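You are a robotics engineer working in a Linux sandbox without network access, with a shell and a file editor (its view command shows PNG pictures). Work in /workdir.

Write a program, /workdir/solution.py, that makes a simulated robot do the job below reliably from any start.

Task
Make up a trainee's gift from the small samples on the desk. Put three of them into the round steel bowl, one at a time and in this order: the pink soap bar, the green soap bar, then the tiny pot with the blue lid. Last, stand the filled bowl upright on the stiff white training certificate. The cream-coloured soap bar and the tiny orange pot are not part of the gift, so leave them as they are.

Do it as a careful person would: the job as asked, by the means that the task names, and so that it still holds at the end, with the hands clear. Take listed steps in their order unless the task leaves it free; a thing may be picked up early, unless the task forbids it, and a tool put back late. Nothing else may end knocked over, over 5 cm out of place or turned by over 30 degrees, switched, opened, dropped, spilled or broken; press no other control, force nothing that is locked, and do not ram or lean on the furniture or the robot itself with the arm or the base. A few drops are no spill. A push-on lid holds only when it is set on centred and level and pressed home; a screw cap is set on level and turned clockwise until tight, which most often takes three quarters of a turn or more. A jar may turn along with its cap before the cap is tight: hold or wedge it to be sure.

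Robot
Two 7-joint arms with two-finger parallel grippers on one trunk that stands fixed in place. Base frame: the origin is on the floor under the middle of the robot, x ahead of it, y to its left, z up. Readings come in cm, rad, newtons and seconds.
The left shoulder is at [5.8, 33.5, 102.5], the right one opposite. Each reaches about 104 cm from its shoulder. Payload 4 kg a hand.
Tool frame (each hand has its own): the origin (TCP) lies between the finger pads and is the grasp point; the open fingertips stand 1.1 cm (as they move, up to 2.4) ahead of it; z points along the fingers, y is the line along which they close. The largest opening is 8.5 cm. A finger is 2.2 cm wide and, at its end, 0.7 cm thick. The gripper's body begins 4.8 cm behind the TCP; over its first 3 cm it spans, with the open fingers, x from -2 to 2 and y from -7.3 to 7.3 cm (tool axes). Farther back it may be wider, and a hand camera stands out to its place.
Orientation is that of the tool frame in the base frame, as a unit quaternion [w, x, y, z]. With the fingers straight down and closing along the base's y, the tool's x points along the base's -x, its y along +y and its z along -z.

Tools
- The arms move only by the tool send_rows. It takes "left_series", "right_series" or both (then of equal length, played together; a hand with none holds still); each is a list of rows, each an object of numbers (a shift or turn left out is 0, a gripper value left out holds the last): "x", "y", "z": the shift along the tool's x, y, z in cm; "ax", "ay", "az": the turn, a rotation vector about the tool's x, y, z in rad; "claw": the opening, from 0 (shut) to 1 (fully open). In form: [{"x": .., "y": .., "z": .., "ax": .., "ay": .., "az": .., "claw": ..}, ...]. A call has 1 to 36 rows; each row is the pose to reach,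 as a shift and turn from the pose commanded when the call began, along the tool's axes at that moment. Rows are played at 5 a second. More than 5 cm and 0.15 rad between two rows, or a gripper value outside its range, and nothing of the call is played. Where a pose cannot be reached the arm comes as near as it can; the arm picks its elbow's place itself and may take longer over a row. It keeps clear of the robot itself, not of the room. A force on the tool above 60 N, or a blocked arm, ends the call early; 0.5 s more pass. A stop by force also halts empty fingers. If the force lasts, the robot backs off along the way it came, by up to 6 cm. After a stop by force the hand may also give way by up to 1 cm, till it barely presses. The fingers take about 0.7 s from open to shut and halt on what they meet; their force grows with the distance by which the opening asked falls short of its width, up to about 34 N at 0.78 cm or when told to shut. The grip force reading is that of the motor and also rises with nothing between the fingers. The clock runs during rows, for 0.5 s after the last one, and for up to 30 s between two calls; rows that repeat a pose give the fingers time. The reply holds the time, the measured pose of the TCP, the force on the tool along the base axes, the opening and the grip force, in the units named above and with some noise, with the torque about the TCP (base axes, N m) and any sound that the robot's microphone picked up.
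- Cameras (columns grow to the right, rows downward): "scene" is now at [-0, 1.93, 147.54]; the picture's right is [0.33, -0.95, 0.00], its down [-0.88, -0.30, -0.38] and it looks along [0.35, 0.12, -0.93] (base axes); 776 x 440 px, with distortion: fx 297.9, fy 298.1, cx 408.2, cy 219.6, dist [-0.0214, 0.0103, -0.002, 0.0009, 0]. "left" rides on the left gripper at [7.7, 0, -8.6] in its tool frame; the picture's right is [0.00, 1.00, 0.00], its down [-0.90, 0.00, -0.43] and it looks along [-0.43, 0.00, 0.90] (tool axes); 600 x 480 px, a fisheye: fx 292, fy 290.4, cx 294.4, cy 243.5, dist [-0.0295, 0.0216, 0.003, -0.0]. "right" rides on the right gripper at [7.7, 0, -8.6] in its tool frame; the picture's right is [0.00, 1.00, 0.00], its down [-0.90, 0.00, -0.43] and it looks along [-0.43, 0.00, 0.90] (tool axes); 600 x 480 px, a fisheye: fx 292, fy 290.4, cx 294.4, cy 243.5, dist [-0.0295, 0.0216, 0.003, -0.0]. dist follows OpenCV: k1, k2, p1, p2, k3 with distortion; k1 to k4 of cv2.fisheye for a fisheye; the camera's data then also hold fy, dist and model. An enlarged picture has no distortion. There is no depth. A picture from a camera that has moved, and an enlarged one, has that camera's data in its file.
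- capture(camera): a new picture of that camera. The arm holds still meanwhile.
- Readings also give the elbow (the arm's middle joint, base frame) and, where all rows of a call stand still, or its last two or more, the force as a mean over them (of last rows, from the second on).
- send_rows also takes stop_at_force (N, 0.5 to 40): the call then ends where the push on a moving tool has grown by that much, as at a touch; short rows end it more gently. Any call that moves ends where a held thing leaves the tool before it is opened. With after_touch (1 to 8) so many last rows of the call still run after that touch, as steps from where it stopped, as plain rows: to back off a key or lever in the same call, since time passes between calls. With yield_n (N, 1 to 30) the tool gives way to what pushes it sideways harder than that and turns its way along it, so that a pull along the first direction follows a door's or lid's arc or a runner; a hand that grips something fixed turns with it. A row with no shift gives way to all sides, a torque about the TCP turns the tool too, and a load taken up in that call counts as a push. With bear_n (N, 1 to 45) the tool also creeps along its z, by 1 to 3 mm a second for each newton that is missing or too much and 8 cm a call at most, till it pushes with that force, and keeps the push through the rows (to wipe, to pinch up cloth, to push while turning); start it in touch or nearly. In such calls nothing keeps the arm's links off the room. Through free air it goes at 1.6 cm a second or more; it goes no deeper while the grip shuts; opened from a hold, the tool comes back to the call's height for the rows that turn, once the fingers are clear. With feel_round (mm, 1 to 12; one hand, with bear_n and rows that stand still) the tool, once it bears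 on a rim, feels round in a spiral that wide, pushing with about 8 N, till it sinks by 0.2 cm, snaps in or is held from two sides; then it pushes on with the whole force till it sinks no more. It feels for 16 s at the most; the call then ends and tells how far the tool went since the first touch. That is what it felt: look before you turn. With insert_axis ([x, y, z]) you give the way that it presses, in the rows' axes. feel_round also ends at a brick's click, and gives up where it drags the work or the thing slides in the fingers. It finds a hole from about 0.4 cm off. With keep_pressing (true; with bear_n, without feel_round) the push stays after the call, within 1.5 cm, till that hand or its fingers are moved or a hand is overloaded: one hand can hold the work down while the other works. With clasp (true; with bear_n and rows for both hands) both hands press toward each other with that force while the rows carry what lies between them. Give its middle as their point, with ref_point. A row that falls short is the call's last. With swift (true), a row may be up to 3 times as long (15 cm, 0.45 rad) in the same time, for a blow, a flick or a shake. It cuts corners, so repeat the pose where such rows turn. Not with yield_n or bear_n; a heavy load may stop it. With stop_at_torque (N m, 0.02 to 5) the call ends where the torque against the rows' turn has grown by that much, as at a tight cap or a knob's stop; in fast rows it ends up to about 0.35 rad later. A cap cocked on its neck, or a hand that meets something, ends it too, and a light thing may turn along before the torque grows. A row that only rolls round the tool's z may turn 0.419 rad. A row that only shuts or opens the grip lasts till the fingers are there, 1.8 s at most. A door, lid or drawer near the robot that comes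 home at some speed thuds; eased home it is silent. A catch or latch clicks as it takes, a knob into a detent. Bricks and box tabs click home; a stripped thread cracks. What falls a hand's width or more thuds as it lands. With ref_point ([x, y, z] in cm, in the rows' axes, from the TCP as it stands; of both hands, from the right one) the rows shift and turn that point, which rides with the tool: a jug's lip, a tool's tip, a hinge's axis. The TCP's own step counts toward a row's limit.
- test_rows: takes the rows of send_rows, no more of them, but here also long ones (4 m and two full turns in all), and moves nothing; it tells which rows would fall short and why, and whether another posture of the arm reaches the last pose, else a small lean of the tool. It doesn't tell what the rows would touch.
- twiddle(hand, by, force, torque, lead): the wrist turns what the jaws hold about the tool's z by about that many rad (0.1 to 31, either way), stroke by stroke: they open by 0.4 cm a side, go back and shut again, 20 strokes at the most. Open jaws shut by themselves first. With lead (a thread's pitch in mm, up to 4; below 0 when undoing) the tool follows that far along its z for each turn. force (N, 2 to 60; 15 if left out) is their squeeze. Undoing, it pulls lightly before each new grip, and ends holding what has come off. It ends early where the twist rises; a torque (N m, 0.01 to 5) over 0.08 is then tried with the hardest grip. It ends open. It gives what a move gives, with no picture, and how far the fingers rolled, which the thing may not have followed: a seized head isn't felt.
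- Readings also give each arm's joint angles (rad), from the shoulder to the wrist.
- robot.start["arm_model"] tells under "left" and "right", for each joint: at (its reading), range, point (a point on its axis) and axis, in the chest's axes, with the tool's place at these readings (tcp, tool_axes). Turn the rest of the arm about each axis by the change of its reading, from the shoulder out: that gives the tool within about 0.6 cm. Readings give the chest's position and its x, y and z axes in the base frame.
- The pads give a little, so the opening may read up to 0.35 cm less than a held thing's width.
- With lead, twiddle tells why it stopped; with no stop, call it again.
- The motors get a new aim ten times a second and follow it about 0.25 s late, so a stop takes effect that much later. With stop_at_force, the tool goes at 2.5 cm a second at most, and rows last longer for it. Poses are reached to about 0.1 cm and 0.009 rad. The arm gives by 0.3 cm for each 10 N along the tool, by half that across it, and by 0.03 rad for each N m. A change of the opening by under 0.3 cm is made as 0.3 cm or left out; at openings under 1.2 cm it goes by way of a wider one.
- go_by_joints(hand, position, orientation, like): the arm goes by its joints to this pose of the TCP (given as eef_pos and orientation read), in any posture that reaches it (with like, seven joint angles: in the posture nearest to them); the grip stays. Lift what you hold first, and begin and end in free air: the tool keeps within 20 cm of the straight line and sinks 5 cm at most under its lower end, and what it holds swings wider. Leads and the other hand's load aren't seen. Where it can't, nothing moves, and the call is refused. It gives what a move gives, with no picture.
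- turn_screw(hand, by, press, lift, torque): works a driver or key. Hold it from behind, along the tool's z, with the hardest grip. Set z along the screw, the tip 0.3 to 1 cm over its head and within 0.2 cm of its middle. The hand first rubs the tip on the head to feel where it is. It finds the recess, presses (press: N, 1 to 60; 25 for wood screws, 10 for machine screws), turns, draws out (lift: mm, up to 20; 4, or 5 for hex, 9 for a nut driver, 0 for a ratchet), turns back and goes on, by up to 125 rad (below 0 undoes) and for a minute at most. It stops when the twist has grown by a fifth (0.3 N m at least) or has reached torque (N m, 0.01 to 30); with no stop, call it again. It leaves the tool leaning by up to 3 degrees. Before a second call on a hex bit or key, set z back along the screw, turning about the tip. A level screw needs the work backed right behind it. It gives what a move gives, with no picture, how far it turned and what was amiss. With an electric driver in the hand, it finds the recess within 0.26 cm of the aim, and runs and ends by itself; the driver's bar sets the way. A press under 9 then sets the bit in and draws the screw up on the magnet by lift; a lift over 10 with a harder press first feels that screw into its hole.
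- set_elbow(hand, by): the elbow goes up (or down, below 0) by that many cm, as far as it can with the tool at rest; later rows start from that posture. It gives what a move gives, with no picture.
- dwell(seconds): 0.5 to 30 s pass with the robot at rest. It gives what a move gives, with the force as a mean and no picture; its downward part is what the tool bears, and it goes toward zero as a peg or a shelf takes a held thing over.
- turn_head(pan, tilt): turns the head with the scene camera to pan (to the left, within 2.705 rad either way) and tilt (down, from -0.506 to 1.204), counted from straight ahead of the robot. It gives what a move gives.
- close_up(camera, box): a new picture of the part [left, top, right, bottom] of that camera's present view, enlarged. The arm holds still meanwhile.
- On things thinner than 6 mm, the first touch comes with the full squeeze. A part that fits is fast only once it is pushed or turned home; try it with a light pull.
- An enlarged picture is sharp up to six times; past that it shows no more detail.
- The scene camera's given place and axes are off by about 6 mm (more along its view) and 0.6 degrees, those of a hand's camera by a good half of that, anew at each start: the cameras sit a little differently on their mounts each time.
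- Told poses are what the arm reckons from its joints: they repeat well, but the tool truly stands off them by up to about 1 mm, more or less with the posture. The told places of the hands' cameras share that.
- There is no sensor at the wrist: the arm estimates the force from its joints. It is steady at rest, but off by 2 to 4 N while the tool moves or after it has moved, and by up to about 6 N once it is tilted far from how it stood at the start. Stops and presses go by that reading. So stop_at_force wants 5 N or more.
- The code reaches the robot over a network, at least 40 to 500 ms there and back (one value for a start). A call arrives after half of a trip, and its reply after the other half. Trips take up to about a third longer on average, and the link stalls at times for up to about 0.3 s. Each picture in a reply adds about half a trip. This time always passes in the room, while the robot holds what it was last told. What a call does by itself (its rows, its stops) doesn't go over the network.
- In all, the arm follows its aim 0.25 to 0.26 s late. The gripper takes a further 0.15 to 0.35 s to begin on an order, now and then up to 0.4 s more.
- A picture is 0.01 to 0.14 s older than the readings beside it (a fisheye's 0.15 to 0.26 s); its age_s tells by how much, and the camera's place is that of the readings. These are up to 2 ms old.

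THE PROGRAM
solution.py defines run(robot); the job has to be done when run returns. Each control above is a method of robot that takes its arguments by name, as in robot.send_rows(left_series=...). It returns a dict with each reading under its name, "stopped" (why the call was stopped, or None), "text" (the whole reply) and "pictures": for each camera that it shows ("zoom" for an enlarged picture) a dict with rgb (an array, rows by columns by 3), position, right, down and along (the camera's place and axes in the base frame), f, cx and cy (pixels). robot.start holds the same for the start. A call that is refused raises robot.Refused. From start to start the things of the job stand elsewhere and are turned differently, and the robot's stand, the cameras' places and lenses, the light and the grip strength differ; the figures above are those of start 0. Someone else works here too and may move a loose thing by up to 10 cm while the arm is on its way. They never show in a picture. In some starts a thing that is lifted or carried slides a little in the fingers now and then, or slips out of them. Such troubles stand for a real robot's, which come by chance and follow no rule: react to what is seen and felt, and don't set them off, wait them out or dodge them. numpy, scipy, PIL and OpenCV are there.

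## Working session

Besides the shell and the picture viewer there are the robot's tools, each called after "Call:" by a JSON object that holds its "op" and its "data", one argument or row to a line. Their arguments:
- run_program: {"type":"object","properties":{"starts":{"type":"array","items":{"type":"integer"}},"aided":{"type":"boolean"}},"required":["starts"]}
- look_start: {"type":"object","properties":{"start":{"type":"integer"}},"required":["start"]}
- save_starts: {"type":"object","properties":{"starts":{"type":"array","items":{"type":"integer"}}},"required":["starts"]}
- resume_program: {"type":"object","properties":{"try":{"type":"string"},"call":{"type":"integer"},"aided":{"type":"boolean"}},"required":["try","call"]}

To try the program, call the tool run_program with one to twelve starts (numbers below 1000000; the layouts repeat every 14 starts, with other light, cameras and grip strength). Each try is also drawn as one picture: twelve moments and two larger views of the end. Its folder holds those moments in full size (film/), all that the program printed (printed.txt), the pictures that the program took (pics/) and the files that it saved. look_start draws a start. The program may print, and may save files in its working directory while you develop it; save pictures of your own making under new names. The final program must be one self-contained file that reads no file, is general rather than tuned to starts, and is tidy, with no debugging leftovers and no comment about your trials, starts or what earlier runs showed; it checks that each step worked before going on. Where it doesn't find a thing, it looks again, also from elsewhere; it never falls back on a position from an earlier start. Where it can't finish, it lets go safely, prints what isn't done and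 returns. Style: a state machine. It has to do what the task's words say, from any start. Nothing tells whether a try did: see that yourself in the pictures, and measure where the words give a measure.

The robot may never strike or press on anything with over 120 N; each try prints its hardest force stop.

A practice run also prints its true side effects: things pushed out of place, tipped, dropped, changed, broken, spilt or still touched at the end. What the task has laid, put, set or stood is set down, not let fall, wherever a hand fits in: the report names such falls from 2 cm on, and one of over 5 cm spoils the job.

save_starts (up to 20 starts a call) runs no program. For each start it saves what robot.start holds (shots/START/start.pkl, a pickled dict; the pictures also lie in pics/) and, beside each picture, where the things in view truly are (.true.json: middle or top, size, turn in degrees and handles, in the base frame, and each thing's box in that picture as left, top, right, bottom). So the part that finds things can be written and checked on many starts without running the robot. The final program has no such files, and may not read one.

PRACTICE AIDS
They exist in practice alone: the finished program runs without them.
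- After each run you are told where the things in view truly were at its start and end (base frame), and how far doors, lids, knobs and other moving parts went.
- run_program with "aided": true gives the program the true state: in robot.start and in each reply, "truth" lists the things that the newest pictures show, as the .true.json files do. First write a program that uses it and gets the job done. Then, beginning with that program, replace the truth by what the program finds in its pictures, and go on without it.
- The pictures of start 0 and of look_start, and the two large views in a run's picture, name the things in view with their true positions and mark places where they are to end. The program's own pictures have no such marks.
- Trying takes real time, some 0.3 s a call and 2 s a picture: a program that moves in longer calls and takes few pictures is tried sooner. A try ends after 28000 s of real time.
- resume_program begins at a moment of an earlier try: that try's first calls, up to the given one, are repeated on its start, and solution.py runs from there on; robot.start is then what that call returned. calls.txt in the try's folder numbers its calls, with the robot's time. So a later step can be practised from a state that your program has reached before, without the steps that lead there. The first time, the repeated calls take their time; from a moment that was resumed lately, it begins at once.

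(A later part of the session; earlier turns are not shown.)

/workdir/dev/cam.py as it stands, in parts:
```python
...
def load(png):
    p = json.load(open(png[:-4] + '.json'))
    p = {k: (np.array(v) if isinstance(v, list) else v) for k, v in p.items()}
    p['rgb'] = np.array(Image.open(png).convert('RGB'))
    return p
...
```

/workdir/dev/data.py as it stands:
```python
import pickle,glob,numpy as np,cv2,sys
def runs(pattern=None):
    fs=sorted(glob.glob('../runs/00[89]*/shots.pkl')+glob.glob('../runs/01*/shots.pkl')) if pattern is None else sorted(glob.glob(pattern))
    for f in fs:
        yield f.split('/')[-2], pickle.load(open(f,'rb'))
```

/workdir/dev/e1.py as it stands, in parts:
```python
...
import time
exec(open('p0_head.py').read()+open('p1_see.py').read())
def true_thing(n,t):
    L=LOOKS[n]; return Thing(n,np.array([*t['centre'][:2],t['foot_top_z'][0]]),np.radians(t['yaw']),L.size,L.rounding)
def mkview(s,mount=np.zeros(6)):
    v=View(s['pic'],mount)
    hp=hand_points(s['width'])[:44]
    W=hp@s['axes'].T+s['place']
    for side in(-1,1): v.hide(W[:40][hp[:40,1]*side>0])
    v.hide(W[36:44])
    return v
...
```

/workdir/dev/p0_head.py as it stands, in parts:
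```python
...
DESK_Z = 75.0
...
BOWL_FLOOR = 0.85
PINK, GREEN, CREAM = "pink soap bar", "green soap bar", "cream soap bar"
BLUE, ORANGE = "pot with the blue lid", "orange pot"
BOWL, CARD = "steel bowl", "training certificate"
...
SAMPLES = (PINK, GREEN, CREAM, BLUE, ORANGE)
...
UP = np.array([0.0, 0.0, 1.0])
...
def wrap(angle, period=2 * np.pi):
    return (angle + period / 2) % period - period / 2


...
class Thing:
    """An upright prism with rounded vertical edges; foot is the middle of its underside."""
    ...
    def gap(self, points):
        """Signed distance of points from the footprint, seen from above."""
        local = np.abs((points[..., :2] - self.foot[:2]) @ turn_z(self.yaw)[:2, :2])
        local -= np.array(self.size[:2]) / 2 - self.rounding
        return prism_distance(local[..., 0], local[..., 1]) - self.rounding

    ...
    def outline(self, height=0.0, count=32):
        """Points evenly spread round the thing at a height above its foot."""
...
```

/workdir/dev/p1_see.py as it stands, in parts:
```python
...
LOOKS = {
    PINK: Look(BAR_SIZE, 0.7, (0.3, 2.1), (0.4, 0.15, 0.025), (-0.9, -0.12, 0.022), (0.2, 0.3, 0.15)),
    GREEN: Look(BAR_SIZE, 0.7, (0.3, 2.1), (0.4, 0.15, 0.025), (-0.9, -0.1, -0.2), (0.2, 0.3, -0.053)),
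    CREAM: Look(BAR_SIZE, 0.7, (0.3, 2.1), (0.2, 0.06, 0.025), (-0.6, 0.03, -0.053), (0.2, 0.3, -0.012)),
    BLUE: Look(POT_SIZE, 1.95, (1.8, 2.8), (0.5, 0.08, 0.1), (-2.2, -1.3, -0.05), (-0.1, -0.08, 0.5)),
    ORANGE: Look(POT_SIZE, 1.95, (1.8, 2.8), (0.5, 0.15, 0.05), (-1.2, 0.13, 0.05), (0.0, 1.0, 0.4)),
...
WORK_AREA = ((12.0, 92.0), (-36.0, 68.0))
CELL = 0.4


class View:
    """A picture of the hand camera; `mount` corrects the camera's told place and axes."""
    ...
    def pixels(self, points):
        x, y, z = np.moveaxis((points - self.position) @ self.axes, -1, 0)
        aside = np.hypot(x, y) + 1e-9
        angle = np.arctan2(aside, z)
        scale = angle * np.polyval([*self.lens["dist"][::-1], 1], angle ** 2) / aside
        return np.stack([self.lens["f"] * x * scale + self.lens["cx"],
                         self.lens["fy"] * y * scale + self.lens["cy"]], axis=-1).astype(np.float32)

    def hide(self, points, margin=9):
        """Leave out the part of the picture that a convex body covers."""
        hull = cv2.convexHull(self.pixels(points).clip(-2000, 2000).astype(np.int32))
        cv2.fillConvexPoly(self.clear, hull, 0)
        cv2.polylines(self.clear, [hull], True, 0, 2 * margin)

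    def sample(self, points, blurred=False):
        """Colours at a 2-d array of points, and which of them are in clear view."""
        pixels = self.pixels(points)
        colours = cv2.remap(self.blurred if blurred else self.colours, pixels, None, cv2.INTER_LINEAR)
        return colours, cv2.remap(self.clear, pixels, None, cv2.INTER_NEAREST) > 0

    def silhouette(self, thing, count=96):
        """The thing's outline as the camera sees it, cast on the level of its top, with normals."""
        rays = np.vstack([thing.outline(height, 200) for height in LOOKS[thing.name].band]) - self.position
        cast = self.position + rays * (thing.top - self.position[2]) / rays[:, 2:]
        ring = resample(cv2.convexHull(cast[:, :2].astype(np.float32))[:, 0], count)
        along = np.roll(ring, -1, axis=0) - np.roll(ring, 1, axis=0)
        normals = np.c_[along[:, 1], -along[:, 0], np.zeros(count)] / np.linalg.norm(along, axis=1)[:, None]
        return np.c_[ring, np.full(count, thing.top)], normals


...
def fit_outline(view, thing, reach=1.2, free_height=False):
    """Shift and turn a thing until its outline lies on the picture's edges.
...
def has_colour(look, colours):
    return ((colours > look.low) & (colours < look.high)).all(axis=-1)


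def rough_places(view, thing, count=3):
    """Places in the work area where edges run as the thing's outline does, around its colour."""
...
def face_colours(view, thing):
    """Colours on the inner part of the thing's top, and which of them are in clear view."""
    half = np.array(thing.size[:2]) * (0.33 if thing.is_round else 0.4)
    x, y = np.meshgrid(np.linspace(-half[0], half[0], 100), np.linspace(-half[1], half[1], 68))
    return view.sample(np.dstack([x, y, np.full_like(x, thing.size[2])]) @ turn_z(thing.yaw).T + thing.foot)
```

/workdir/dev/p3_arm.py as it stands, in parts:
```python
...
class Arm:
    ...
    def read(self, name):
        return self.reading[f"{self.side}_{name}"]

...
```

View /workdir/m.png

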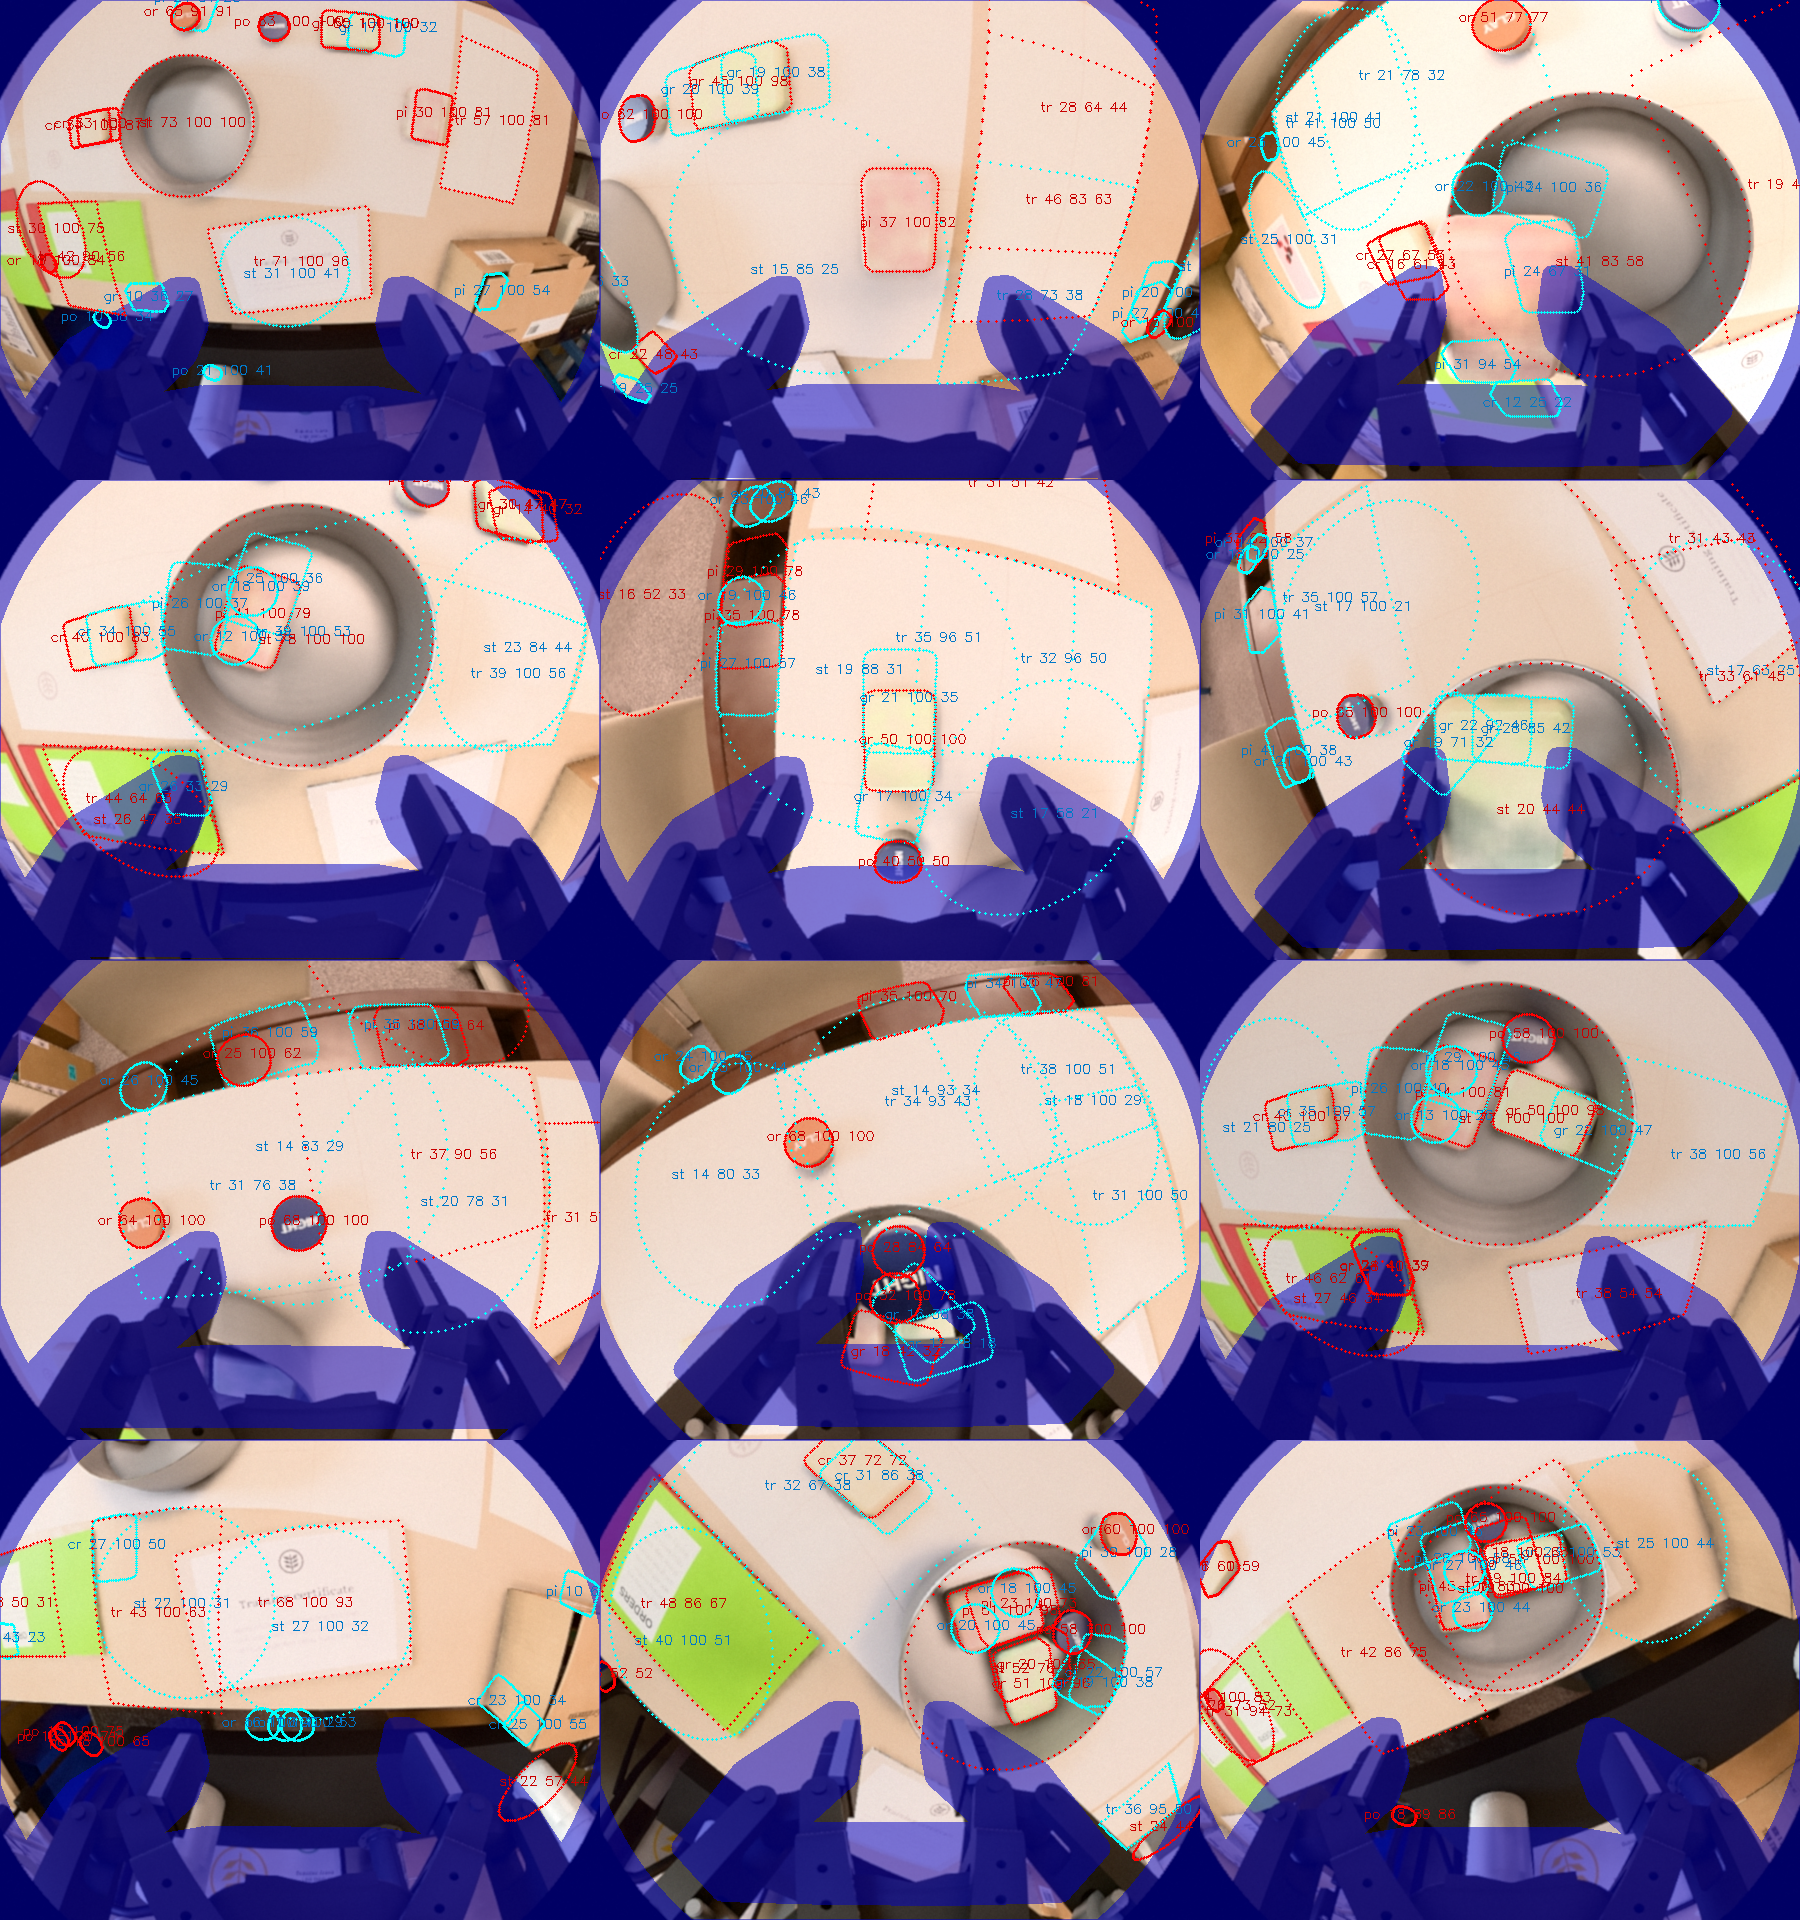

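```bash
cd /workdir/dev; cat > e2.py <<'E'
from e1 import *
from scipy.optimize import least_squares
import json
def fixlabels(name,S):
    # pink/green labels of the aided run may be swapped: decide by tint
    for s in S:
        if s['pic']['model']!='fisheye' or PINK not in s['truth']: continue
        T=s['truth']
        if T[PINK]['centre'][2]>76.8 and T[GREEN]['centre'][2]>76.8 and s['held'] in (None,BOWL):
            v=View(s['pic'],np.zeros(6)); a=[np.median(face_colours(v,true_thing(n,T[n]))[0][...,2]) for n in(PINK,GREEN)]
            if a[0]<a[1]-0.06: T[PINK],T[GREEN]=T[GREEN],T[PINK]
def sightings(S,mount):
    out=[]
    for s in S:
        if s['pic']['model']!='fisheye' or s['held']: continue
        v=mkview(s,mount)
        for n,t in s['truth'].items():
            tt=true_thing(n,t); ray=tt.foot-v.position
            if np.hypot(*ray[:2])>-ray[2]*1.0: continue
            f,vis,sup=fit_outline(v,tt,free_height=True)
            if vis>0.9 and sup>0.85:
                out.append((n,s['tag'],s['pic'],(f.foot+f.size[2]*UP-v.position)@v.axes,tt.foot+tt.size[2]*UP,wrap(f.yaw-tt.yaw,np.pi)))
    return out
def resid(m,ss,full=False):
    r=[]
    R=Rotation.from_rotvec(m[3:]).as_matrix()
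    for n,tag,p,c,top,dy in ss:
        told=np.column_stack([p['right'],p['down'],p['along']]); pos=p['position']+told@m[:3]; ray=told@R@c
        k=(top[2]-pos[2])/ray[2]
        r.append([*(pos+ray*k-top)[:2],100*(k-1)])
    r=np.array(r)
    return r if full else np.r_[r[:,:2].ravel()/0.1,m/[.3,.3,.4,.006,.006,.006]]
if __name__=='__main__':
    M={}; A={}
    for name,S in runs():
        fixlabels(name,S); m=np.zeros(6)
        for it in range(2):
            ss=sightings(S,m); m=least_squares(resid,m,args=(ss,),loss='soft_l1').x
        r=resid(m,ss,True); r0=resid(m*0,ss,True)
        print(name,m[:3].round(2),np.degrees(m[3:]).round(2),len(ss),'rms raw %.2f cal %.2f'%(np.sqrt((r0[:,:2]**2).sum(1).mean()),np.sqrt((r[:,:2]**2).sum(1).mean())))
        M[name]=m.tolist()
        for q,x in zip(ss,r): A.setdefault((q[0],q[1].split()[0]),[]).append([np.hypot(*x[:2]),x[2],np.degrees(q[5])])
    json.dump(M,open('mounts.json','w'))
    for k in sorted(A):
        a=np.array(A[k]); print(k,len(a),'xy med %.2f max %.2f'%(np.median(a[:,0]),a[:,0].max()),'size%% %.1f +- %.1f'%(a[:,1].mean(),a[:,1].std()),'yaw sd %.1f'%a[:,2].std())
E
time python3 e2.py
```

```text
008_start1 [-0.03 -0.03 -0.86] [ 0.18  0.1  -0.19] 42 rms raw 0.56 cal 0.07
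009_start0 [ 0.12 -0.12  0.78] [0.14 0.27 0.15] 31 rms raw 0.51 cal 0.09
009_start2 [ 0.29 -0.28 -0.07] [-0.1  -0.17  0.36] 33 rms raw 0.41 cal 0.08
009_start3 [-0.35 -0.04  0.63] [-0.11 -0.15 -0.24] 27 rms raw 0.61 cal 0.10
009_start4 [0.01 0.04 0.22] [-0.25  0.26  0.26] 33 rms raw 0.39 cal 0.17
009_start5 [-0.22  0.06 -0.07] [-0.07 -0.14 -0.16] 32 rms raw 0.34 cal 0.08
009_start6 [0.1 0.1 0.8] [ 0.1  -0.14 -0.11] 32 rms raw 0.44 cal 0.10
009_start7 [ 0.1   0.48 -0.05] [-0.03 -0.06  0.01] 32 rms raw 0.49 cal 0.10
010_start10 [0.15 0.22 0.17] [ 0.28 -0.18  0.35] 34 rms raw 0.21 cal 0.09
010_start11 [0.2  0.09 0.24] [-0.12 -0.27 -0.01] 42 rms raw 0.25 cal 0.10
010_start12 [0.   0.23 0.4 ] [0.08 0.01 0.29] 28 rms raw 0.34 cal 0.09
010_start13 [ 0.06 -0.17  0.08] [-0.12 -0.02 -0.12] 32 rms raw 0.13 cal 0.07
010_start8 [-0.22  0.15  0.28] [-0.19  0.08  0.13] 33 rms raw 0.37 cal 0.07
010_start9 [-0.21  0.58 -0.32] [ 0.42 -0.02  0.08] 51 rms raw 0.43 cal 0.09
('cream soap bar', 'check') 40 xy med 0.04 max 0.13 size% -1.7 +- 0.3 yaw sd 0.2
('cream soap bar', 'hover') 9 xy med 0.06 max 0.10 size% -1.6 +- 0.4 yaw sd 0.2
('cream soap bar', 'survey') 16 xy med 0.04 max 0.09 size% -2.3 +- 0.5 yaw sd 0.3
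('green soap bar', 'check') 43 xy med 0.06 max 0.14 size% -0.8 +- 0.6 yaw sd 0.4
('green soap bar', 'hover') 38 xy med 0.11 max 0.25 size% -1.6 +- 0.5 yaw sd 0.4
('green soap bar', 'survey') 17 xy med 0.08 max 0.14 size% -3.1 +- 0.8 yaw sd 0.3
('orange pot', 'hover') 22 xy med 0.04 max 0.13 size% -4.0 +- 1.3 yaw sd 0.0
('orange pot', 'survey') 13 xy med 0.04 max 0.73 size% -7.0 +- 6.4 yaw sd 0.0
('pink soap bar', 'card') 1 xy med 0.30 max 0.30 size% -6.5 +- 0.0 yaw sd 0.0
('pink soap bar', 'check') 59 xy med 0.05 max 0.14 size% -1.3 +- 0.4 yaw sd 0.5
('pink soap bar', 'hover') 16 xy med 0.15 max 0.29 size% -2.3 +- 1.6 yaw sd 0.6
('pink soap bar', 'survey') 5 xy med 0.08 max 0.35 size% -0.8 +- 1.5 yaw sd 0.2
('pot with the blue lid', 'card') 1 xy med 0.11 max 0.11 size% -4.3 +- 0.0 yaw sd 0.0
('pot with the blue lid', 'check') 29 xy med 0.06 max 0.15 size% -2.9 +- 1.3 yaw sd 0.0
('pot with the blue lid', 'hover') 42 xy med 0.07 max 0.29 size% -6.6 +- 2.0 yaw sd 0.0
('pot with the blue lid', 'survey') 17 xy med 0.03 max 0.07 size% -5.3 +- 1.5 yaw sd 0.0
('steel bowl', 'check') 60 xy med 0.09 max 0.23 size% -1.5 +- 0.7 yaw sd 0.0
('steel bowl', 'survey') 17 xy med 0.08 max 0.19 size% -1.4 +- 0.6 yaw sd 0.0
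('training certificate', 'card') 15 xy med 0.04 max 0.11 size% -0.8 +- 0.2 yaw sd 0.3
('training certificate', 'check') 12 xy med 0.10 max 0.23 size% -0.7 +- 0.3 yaw sd 0.4
('training certificate', 'survey') 10 xy med 0.06 max 0.20 size% -0.6 +- 0.2 yaw sd 0.5
real	0m50.504s
user	1m34.236s
sys	0m0.525s
```

```bash
cd /workdir/dev; python3 - <<'E'
s=open('p1_see.py').read()
s=s.replace("""        return np.c_[ring, np.full(count, thing.top)], normals
""","""        return np.c_[ring, np.full(count, thing.top)] - EDGE_INSET * normals, normals
""").replace("CELL = 0.4\n","CELL = 0.4\nEDGE_INSET = 0.08\n")
open('p1_see.py','w').write(s)
E
cat > e3.py <<'E'
from e2 import *
from multiprocessing import Pool
cv2.setNumThreads(1)
M=json.load(open('mounts.json'))
KEY={PINK:(0,0,1),GREEN:(0,0,-1),CREAM:(0,0,-1),BLUE:(0,-1,0),ORANGE:(0,0,1),BOWL:(-1,0,0),CARD:(0,-1,0)}
def body(t): return np.vstack([t.outline(0),t.outline(t.size[2])])
def one(f):
    name,S=next(runs(f)); fixlabels(name,S); rows=[]
    for i,s in enumerate(S):
        if s['pic']['model']!='fisheye': continue
        v=mkview(s,np.array(M[name])); T={n:true_thing(n,t) for n,t in s['truth'].items()}
        if s['held']==BOWL: continue
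        if s['held'] and s['width']>3:
            h=T[s['held']]; v.hide(np.vstack([h.outline(-0.7),h.outline(h.size[2]+0.7)]))
        for n in (*SAMPLES,BOWL,CARD):
            L=LOOKS[n]
            if n==s['held']: continue
            if n==CARD and BOWL in T: v.hide(body(T[BOWL]))
            for c,sc in rough_places(v,Thing(n,np.array([0,0,DESK_Z]),0,L.size,L.rounding)):
                if n in SAMPLES and T[BOWL].gap(c.foot)<0: c=replace(c,foot=v.position+(c.foot-v.position)*(1-(T[BOWL].foot[2]+BOWL_FLOOR-DESK_Z)/(v.position[2]-DESK_Z)))
                if n==BOWL: c=replace(c,foot=np.r_[c.foot[:2],T[BOWL].foot[2]])
                f,vis,sup=fit_outline(v,c)
                col,cl=face_colours(v,f)
                if cl.mean()<0.05 or vis<0.1: continue
                med=np.median(col[cl],0); own=has_colour(L,col[cl]).mean()
                ring,nr=v.silhouette(f); oc,ocl=v.sample((ring+0.45*nr)[None],True)
                st=((med-oc[ocl])@KEY[n]) if ocl.any() else np.zeros(1)
                g=cv2.GaussianBlur(col[...,0],(0,0),0.7); ink=((cv2.morphologyEx(g,cv2.MORPH_BLACKHAT,np.ones((11,11)))>0.07)&(cv2.erode(cl.astype(np.uint8),np.ones((11,11)))>0)).mean()
                ray=f.foot+f.size[2]*UP-v.position
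                err=np.linalg.norm(f.foot[:2]-T[n].foot[:2]) if n in T else 99
                rows.append(dict(run=name,i=i,tag=s['tag'],n=n,sc=sc,vis=vis,sup=sup/vis,own=own,med=med,st=np.percentile(st,25),ink=ink,cl=cl.mean(),obl=np.hypot(*ray[:2])/-ray[2],err=err,at=f.foot))
    return rows
if __name__=='__main__':
    fs=sorted(glob.glob('../runs/00[89]*/shots.pkl')+glob.glob('../runs/01*/shots.pkl'))
    with Pool(2) as p: R=sum(p.map(one,fs),[])
    pickle.dump(R,open('cands.pkl','wb'))
E
export OMP_NUM_THREADS=1 OPENBLAS_NUM_THREADS=1; time python3 e3.py
cat > e4.py <<'E'
import pickle,numpy as np
np.set_printoptions(precision=3,suppress=True,linewidth=200)
R=pickle.load(open('cands.pkl','rb'))
def show(r): return '%s %d %-12s sc%.2f vis%.2f sup%.2f own%.2f st%.3f ink%.3f obl%.2f err%.1f %s %s'%(r['run'],r['i'],r['tag'][:12],r['sc'],r['vis'],r['sup'],r['own'],r['st'],r['ink'],r['obl'],r['err'],r['med'],r['at'][:2].round(0))
for n in sorted({r['n'] for r in R}):
    vmin=0.25 if n in('steel bowl','training certificate') else 0.7
    Q=[r for r in R if r['n']==n and r['vis']>vmin and r['obl']<1.3]
    T=[r for r in Q if r['err']<0.6]; F=[r for r in Q if r['err']>=0.6]
    print('==',n,len(T),len(F))
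    for k in('sc','sup','own','st','ink','med'):
        print('  ',k,'true pct 0,2,10,50,100:',np.percentile([r[k] for r in T],[0,2,10,50,100],axis=0).T.ravel())
    F=[r for r in F if r['own']>0.5 and (r['st']>0.005 or vmin<0.5)]
    for r in sorted(F,key=lambda r:-r['sup'])[:7]: print('   F',show(r))
E
python3 e4.py
```

```text
== cream soap bar 104 163
   sc true pct 0,2,10,50,100: [0.201 0.21  0.265 0.507 0.596]
   sup true pct 0,2,10,50,100: [0.514 0.802 0.941 1.    1.   ]
   own true pct 0,2,10,50,100: [0.628 0.921 0.998 1.    1.   ]
   st true pct 0,2,10,50,100: [0.003 0.021 0.024 0.031 0.053]
   ink true pct 0,2,10,50,100: [0.    0.    0.    0.    0.022]
   med true pct 0,2,10,50,100: [-0.156 -0.126 -0.115 -0.063 -0.012  0.041  0.055  0.104  0.127  0.167 -0.043 -0.04  -0.039 -0.031 -0.013]
   F 008_start1 1 hover pink s sc0.61 vis1.00 sup1.00 own0.94 st0.055 ink0.000 obl0.19 err41.5 [-0.025  0.076 -0.04 ] [73.  4.]
   F 008_start1 5 hover pink s sc0.60 vis1.00 sup1.00 own0.95 st0.052 ink0.000 obl0.19 err41.6 [-0.026  0.077 -0.039] [73.  4.]
   F 009_start4 11 carry pot wi sc0.24 vis0.73 sup0.74 own0.97 st0.030 ink0.000 obl0.95 err0.9 [-0.029  0.087 -0.038] [62. 45.]
   F 008_start1 4 survey       sc0.18 vis1.00 sup0.73 own0.88 st0.031 ink0.000 obl0.73 err1.1 [-0.111  0.138 -0.025] [62. 45.]
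   F 009_start3 0 survey       sc0.34 vis1.00 sup0.72 own0.87 st0.017 ink0.000 obl0.80 err1.8 [-0.016  0.048 -0.027] [62. 47.]
   F 009_start0 7 carry green  sc0.32 vis1.00 sup0.70 own1.00 st0.033 ink0.024 obl1.02 err1.5 [-0.064  0.134 -0.034] [57. 43.]
   F 010_start12 0 survey       sc0.18 vis1.00 sup0.70 own0.97 st0.024 ink0.000 obl0.74 err0.7 [-0.071  0.116 -0.026] [57. 45.]
== green soap bar 112 207
   sc true pct 0,2,10,50,100: [0.215 0.389 0.518 0.583 0.654]
   sup true pct 0,2,10,50,100: [0.868 0.979 1.    1.    1.   ]
   own true pct 0,2,10,50,100: [0.345 0.585 0.85  0.961 0.999]
   st true pct 0,2,10,50,100: [0.017 0.025 0.058 0.079 0.095]
   ink true pct 0,2,10,50,100: [0.    0.    0.    0.    0.031]
   med true pct 0,2,10,50,100: [-0.217 -0.207 -0.154 -0.053  0.013  0.018  0.041  0.061  0.094  0.128 -0.103 -0.102 -0.097 -0.085 -0.045]
   F 009_start4 13 card         sc0.46 vis1.00 sup0.71 own0.82 st0.075 ink0.117 obl0.81 err1.1 [-0.054  0.046 -0.083] [51. 22.]
   F 009_start4 13 card         sc0.16 vis1.00 sup0.71 own0.64 st0.055 ink0.199 obl0.84 err2.3 [-0.059  0.047 -0.072] [50. 24.]
   F 010_start13 19 check        sc0.30 vis1.00 sup0.70 own0.67 st0.033 ink0.036 obl0.36 err3.5 [-0.654  0.07  -0.102] [29. 14.]
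   F 010_start9 25 hover bowl   sc0.32 vis1.00 sup0.70 own0.56 st0.044 ink0.102 obl0.61 err3.3 [-0.512  0.108 -0.133] [62. 19.]
   F 010_start9 25 hover bowl   sc0.17 vis1.00 sup0.69 own0.72 st0.058 ink0.165 obl0.52 err2.0 [-0.199  0.101 -0.09 ] [61. 23.]
   F 010_start12 14 card         sc0.15 vis0.95 sup0.68 own0.67 st0.025 ink0.034 obl0.68 err2.6 [-0.067  0.116 -0.075] [46. 16.]
   F 009_start6 14 hover bowl   sc0.28 vis1.00 sup0.67 own0.54 st0.039 ink0.112 obl0.63 err3.3 [-0.603  0.1   -0.132] [57. 19.]
== orange pot 80 227
   sc true pct 0,2,10,50,100: [0.391 0.409 0.593 0.677 0.752]
   sup true pct 0,2,10,50,100: [1. 1. 1. 1. 1.]
   own true pct 0,2,10,50,100: [0.718 0.738 0.823 0.964 1.   ]
   st true pct 0,2,10,50,100: [0.049 0.08  0.095 0.108 0.131]
   ink true pct 0,2,10,50,100: [0.002 0.002 0.012 0.054 0.109]
   med true pct 0,2,10,50,100: [-0.605 -0.579 -0.51  -0.393 -0.13   0.144  0.154  0.234  0.476  0.646  0.074  0.093  0.106  0.121  0.161]
   F 010_start9 18 carry green  sc0.22 vis1.00 sup0.70 own0.93 st0.015 ink0.037 obl0.95 err13.6 [-1.075  0.267  0.169] [85. 16.]
   F 010_start10 11 held pot wit sc0.26 vis1.00 sup0.69 own1.00 st0.016 ink0.000 obl0.42 err14.6 [-0.894  0.305  0.123] [81. 15.]
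   F 009_start7 10 held pot wit sc0.26 vis1.00 sup0.67 own1.00 st0.014 ink0.000 obl0.43 err14.6 [-0.685  0.218  0.12 ] [80. 15.]
   F 010_start10 10 hover pot wi sc0.26 vis1.00 sup0.66 own1.00 st0.013 ink0.000 obl0.43 err14.6 [-0.899  0.301  0.114] [81. 15.]
   F 010_start11 11 held pot wit sc0.29 vis1.00 sup0.66 own1.00 st0.017 ink0.000 obl0.42 err14.6 [-0.742  0.224  0.109] [85. 20.]
   F 010_start13 8 carry green  sc0.19 vis1.00 sup0.66 own0.94 st0.032 ink0.040 obl0.86 err1.3 [-0.426  0.476  0.127] [75. 26.]
   F 010_start11 12 carry pot wi sc0.22 vis0.86 sup0.65 own0.99 st0.009 ink0.040 obl0.99 err13.7 [-0.883  0.329  0.127] [85. 20.]
== pink soap bar 112 373
   sc true pct 0,2,10,50,100: [0.214 0.315 0.365 0.478 0.612]
   sup true pct 0,2,10,50,100: [0.542 0.711 0.793 0.976 1.   ]
   own true pct 0,2,10,50,100: [0.684 0.906 0.924 0.948 1.   ]
   st true pct 0,2,10,50,100: [0.01  0.03  0.036 0.056 0.073]
   ink true pct 0,2,10,50,100: [0.    0.    0.    0.006 0.054]
   med true pct 0,2,10,50,100: [-0.223 -0.195 -0.184 -0.114 -0.036  0.018  0.03   0.069  0.083  0.17   0.039  0.042  0.051  0.06   0.09 ]
   F 010_start12 10 hover pot wi sc0.43 vis1.00 sup0.80 own0.79 st0.007 ink0.000 obl0.92 err32.3 [-0.691  0.237  0.138] [80. -4.]
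   F 009_start2 18 check        sc0.27 vis1.00 sup0.77 own0.86 st0.032 ink0.043 obl0.11 err1.6 [-0.141  0.08   0.059] [37. 25.]
   F 010_start12 11 held pot wit sc0.37 vis1.00 sup0.72 own0.54 st0.028 ink0.184 obl0.52 err26.5 [-0.768  0.279  0.121] [82. 17.]
   F 009_start3 11 carry pot wi sc0.36 vis1.00 sup0.71 own0.97 st0.017 ink0.116 obl0.96 err29.0 [-0.579  0.201  0.107] [86. 18.]
   F 009_start3 18 check        sc0.29 vis1.00 sup0.71 own0.93 st0.023 ink0.035 obl0.15 err1.5 [-0.194  0.154  0.068] [40. 20.]
   F 009_start5 6 held green s sc0.35 vis0.73 sup0.70 own0.64 st0.063 ink0.105 obl1.02 err51.1 [-0.744  0.25   0.14 ] [ 86. -13.]
   F 009_start4 14 hover bowl   sc0.19 vis0.72 sup0.70 own0.76 st0.019 ink0.008 obl0.56 err2.4 [-0.2    0.102  0.048] [48. 28.]
== pot with the blue lid 114 36
   sc true pct 0,2,10,50,100: [0.514 0.523 0.569 0.696 0.774]
   sup true pct 0,2,10,50,100: [1. 1. 1. 1. 1.]
   own true pct 0,2,10,50,100: [0.564 0.614 0.831 0.927 1.   ]
   st true pct 0,2,10,50,100: [0.087 0.121 0.139 0.374 0.813]
   ink true pct 0,2,10,50,100: [0.    0.004 0.015 0.058 0.142]
   med true pct 0,2,10,50,100: [-1.347 -1.269 -1.154 -0.852 -0.111 -0.857 -0.773 -0.619 -0.397 -0.086 -0.011  0.02   0.045  0.108  0.193]
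   F 010_start12 15 hover bowl   sc0.17 vis1.00 sup0.85 own0.98 st0.255 ink0.153 obl0.73 err0.8 [-0.977 -0.535  0.113] [52. 11.]
   F 009_start0 14 hover bowl   sc0.27 vis1.00 sup0.83 own0.96 st0.322 ink0.162 obl0.76 err0.8 [-1.183 -0.686  0.156] [53. 21.]
   F 010_start12 4 carry pink s sc0.22 vis1.00 sup0.56 own0.83 st0.136 ink0.035 obl0.82 err1.3 [-0.688 -0.35   0.109] [67. 14.]
   F 009_start6 7 carry green  sc0.17 vis0.79 sup0.45 own0.74 st0.035 ink0.002 obl0.82 err17.9 [-1.517 -0.104  0.01 ] [63. 31.]
   F 009_start6 0 survey       sc0.19 vis1.00 sup0.39 own0.97 st0.008 ink0.019 obl1.09 err49.5 [-1.961 -0.307  0.1  ] [19. 21.]
   F 010_start13 4 carry pink s sc0.15 vis1.00 sup0.29 own0.77 st0.009 ink0.029 obl0.82 err29.2 [-1.142 -0.089 -0.002] [51. 33.]
   F 009_start4 4 check        sc0.19 vis1.00 sup0.26 own0.87 st0.013 ink0.003 obl0.49 err26.5 [-0.72  -0.089 -0.029] [47. 16.]
== steel bowl 126 370
   sc true pct 0,2,10,50,100: [0.236 0.245 0.323 0.744 0.856]
   sup true pct 0,2,10,50,100: [0.969 0.976 0.99  1.    1.   ]
   own true pct 0,2,10,50,100: [0.428 0.494 0.612 0.763 1.   ]
   st true pct 0,2,10,50,100: [-1.457 -0.052  0.056  0.181  0.918]
   ink true pct 0,2,10,50,100: [0.    0.001 0.014 0.226 0.341]
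   med true pct 0,2,10,50,100: [-0.986 -0.811 -0.652 -0.393 -0.179 -0.101 -0.073 -0.044 -0.013  0.094 -0.028 -0.019 -0.013 -0.007  0.045]
   F 008_start1 17 card         sc0.26 vis0.32 sup1.00 own0.62 st-0.531 ink0.022 obl0.72 err2.5 [-0.361  0.031  0.001] [58. 23.]
   F 009_start0 13 card         sc0.23 vis0.31 sup1.00 own0.81 st-0.018 ink0.030 obl1.01 err5.1 [-0.528  0.093  0.   ] [51. 22.]
   F 010_start9 24 card         sc0.23 vis0.32 sup1.00 own0.73 st0.199 ink0.009 obl0.73 err4.2 [-1.007  0.166 -0.002] [56. 24.]
   F 010_start11 14 card         sc0.23 vis0.30 sup0.97 own0.89 st0.014 ink0.022 obl0.93 err4.8 [-0.509  0.053 -0.006] [56. 28.]
   F 010_start12 14 card         sc0.25 vis0.40 sup0.95 own0.63 st-0.766 ink0.080 obl0.81 err3.4 [-0.184  0.053 -0.025] [49. 14.]
   F 010_start11 20 card         sc0.31 vis0.48 sup0.85 own0.60 st-0.642 ink0.154 obl0.68 err2.0 [-0.293  0.038 -0.025] [52. 23.]
   F 010_start10 10 hover pot wi sc0.18 vis0.46 sup0.75 own0.83 st-0.732 ink0.014 obl1.10 err34.2 [-0.657  0.18  -0.016] [89. 18.]
== training certificate 62 451
   sc true pct 0,2,10,50,100: [0.285 0.317 0.394 0.62  0.839]
   sup true pct 0,2,10,50,100: [0.906 0.921 0.969 1.    1.   ]
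   own true pct 0,2,10,50,100: [0.982 0.986 1.    1.    1.   ]
   st true pct 0,2,10,50,100: [-0.078  0.05   0.095  0.141  0.176]
   ink true pct 0,2,10,50,100: [0.    0.    0.    0.032 0.073]
   med true pct 0,2,10,50,100: [-0.231 -0.121 -0.086 -0.002  0.05  -0.075 -0.058 -0.043 -0.019 -0.001 -0.011 -0.006  0.     0.004  0.026]
   F 008_start1 1 hover pink s sc0.55 vis0.69 sup1.00 own1.00 st0.141 ink0.000 obl1.19 err48.8 [ 0.003 -0.004 -0.001] [ 67. -21.]
   F 008_start1 5 hover pink s sc0.52 vis0.65 sup1.00 own1.00 st0.148 ink0.000 obl1.19 err48.7 [ 0.002 -0.005  0.001] [ 67. -21.]
   F 009_start2 1 hover pink s sc0.31 vis0.40 sup1.00 own1.00 st0.147 ink0.000 obl0.78 err45.5 [-0.028  0.015 -0.005] [ 58. -16.]
   F 009_start2 2 held pink so sc0.32 vis0.43 sup1.00 own1.00 st-0.009 ink0.000 obl0.71 err44.6 [-0.027  0.014 -0.005] [ 58. -15.]
   F 009_start4 1 hover pink s sc0.49 vis0.65 sup1.00 own1.00 st0.168 ink0.000 obl0.66 err32.8 [-0.002  0.001 -0.001] [ 63. -21.]
   F 009_start4 1 hover pink s sc0.38 vis0.52 sup1.00 own0.99 st0.036 ink0.021 obl1.13 err0.6 [-0.015 -0.012  0.012] [39.  1.]
   F 009_start4 2 held pink so sc0.45 vis0.57 sup1.00 own1.00 st0.145 ink0.000 obl0.65 err32.8 [-0.007  0.013 -0.001] [ 63. -21.]
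real	2m4.680s
user	3m30.797s
sys	0m0.433s
```

```bash
cd /workdir/dev; cat > e5.py <<'E'
from e3 import *
np.set_printoptions(precision=3,suppress=True,linewidth=200)
rows=[]
for name,S in runs():
    fixlabels(name,S)
    for s in S:
        if s['pic']['model']!='fisheye' or s['held']: continue
        v=mkview(s,np.array(M[name]))
        for n in (GREEN,CREAM,PINK):
            if n not in s['truth']: continue
            t=true_thing(n,s['truth'][n]); col,cl=face_colours(v,t)
            ray=t.foot-v.position
            if cl.mean()<0.95 or np.hypot(*ray[:2])>-ray[2]*1.1: continue
            if t.foot[2]>75.5 and s['tag']!='check': continue
            p=v.pixels(t.foot+[0,0,2.4]).astype(int)
            rows.append((n,name,s['tag'],np.median(col[cl],0),np.median(s['pic']['rgb'][p[1]-4:p[1]+5,p[0]-4:p[0]+5].reshape(-1,3),0)))
for n,sg in((GREEN,-1),(CREAM,1),(PINK,1)):
    print(n)
    for r in sorted([r for r in rows if r[0]==n],key=lambda r:sg*r[3][2])[:10]: print('  ',*r[1:])
E
python3 e5.py
```

```text
green soap bar
   008_start1 hover pink soap bar [-0.026  0.077 -0.039] [255. 255. 228.]
   008_start1 hover pink soap bar [-0.025  0.076 -0.04 ] [255. 255. 228.]
   009_start6 survey [-0.011  0.018 -0.045] [243. 254. 248.]
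   009_start5 hover green soap bar [-0.033  0.1   -0.053] [254. 251. 214.]
   009_start3 survey [-0.012  0.073 -0.056] [228. 214. 184.]
   009_start5 survey [ 0.013  0.046 -0.057] [247. 239. 212.]
   010_start12 survey [ 0.004  0.049 -0.057] [239. 234. 206.]
   008_start1 check [-0.076  0.128 -0.06 ] [245. 244. 207.]
   009_start7 survey [-0.004  0.058 -0.062] [231. 230. 206.]
   009_start5 check [-0.045  0.121 -0.063] [254. 246. 206.]
cream soap bar
   010_start13 hover bowl [-0.044  0.137 -0.043] [227. 217. 190.]
   010_start13 check [-0.031  0.134 -0.04 ] [226. 216. 191.]
   010_start13 check [-0.027  0.136 -0.04 ] [228. 218. 193.]
   010_start13 check [-0.03   0.134 -0.04 ] [243. 232. 206.]
   010_start13 survey [-0.037  0.134 -0.04 ] [253. 243. 216.]
   009_start6 check [-0.061  0.142 -0.039] [196. 189. 175.]
   009_start6 check [-0.059  0.142 -0.038] [239. 230. 213.]
   010_start9 check [-0.126  0.153 -0.038] [200. 181. 157.]
   010_start9 check [-0.131  0.154 -0.038] [175. 158. 137.]
   010_start9 check [-0.121  0.153 -0.038] [194. 176. 153.]
pink soap bar
   009_start4 hover pink soap bar [-0.063  0.073  0.039] [255. 234. 226.]
   009_start5 survey [-0.036  0.041  0.042] [246. 215. 202.]
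   008_start1 survey [-0.062  0.071  0.042] [255. 225. 213.]
   010_start11 survey [-0.05   0.054  0.045] [234. 206. 192.]
   010_start12 survey [-0.072  0.063  0.047] [235. 205. 187.]
   009_start7 survey [-0.058  0.051  0.047] [230. 205. 196.]
   008_start1 survey [-0.059  0.073  0.048] [254. 223. 210.]
   010_start8 survey [-0.055  0.071  0.048] [225. 201. 192.]
   010_start12 check [-0.071  0.072  0.048] [252. 217. 199.]
   010_start12 check [-0.072  0.073  0.049] [232. 200. 183.]
```

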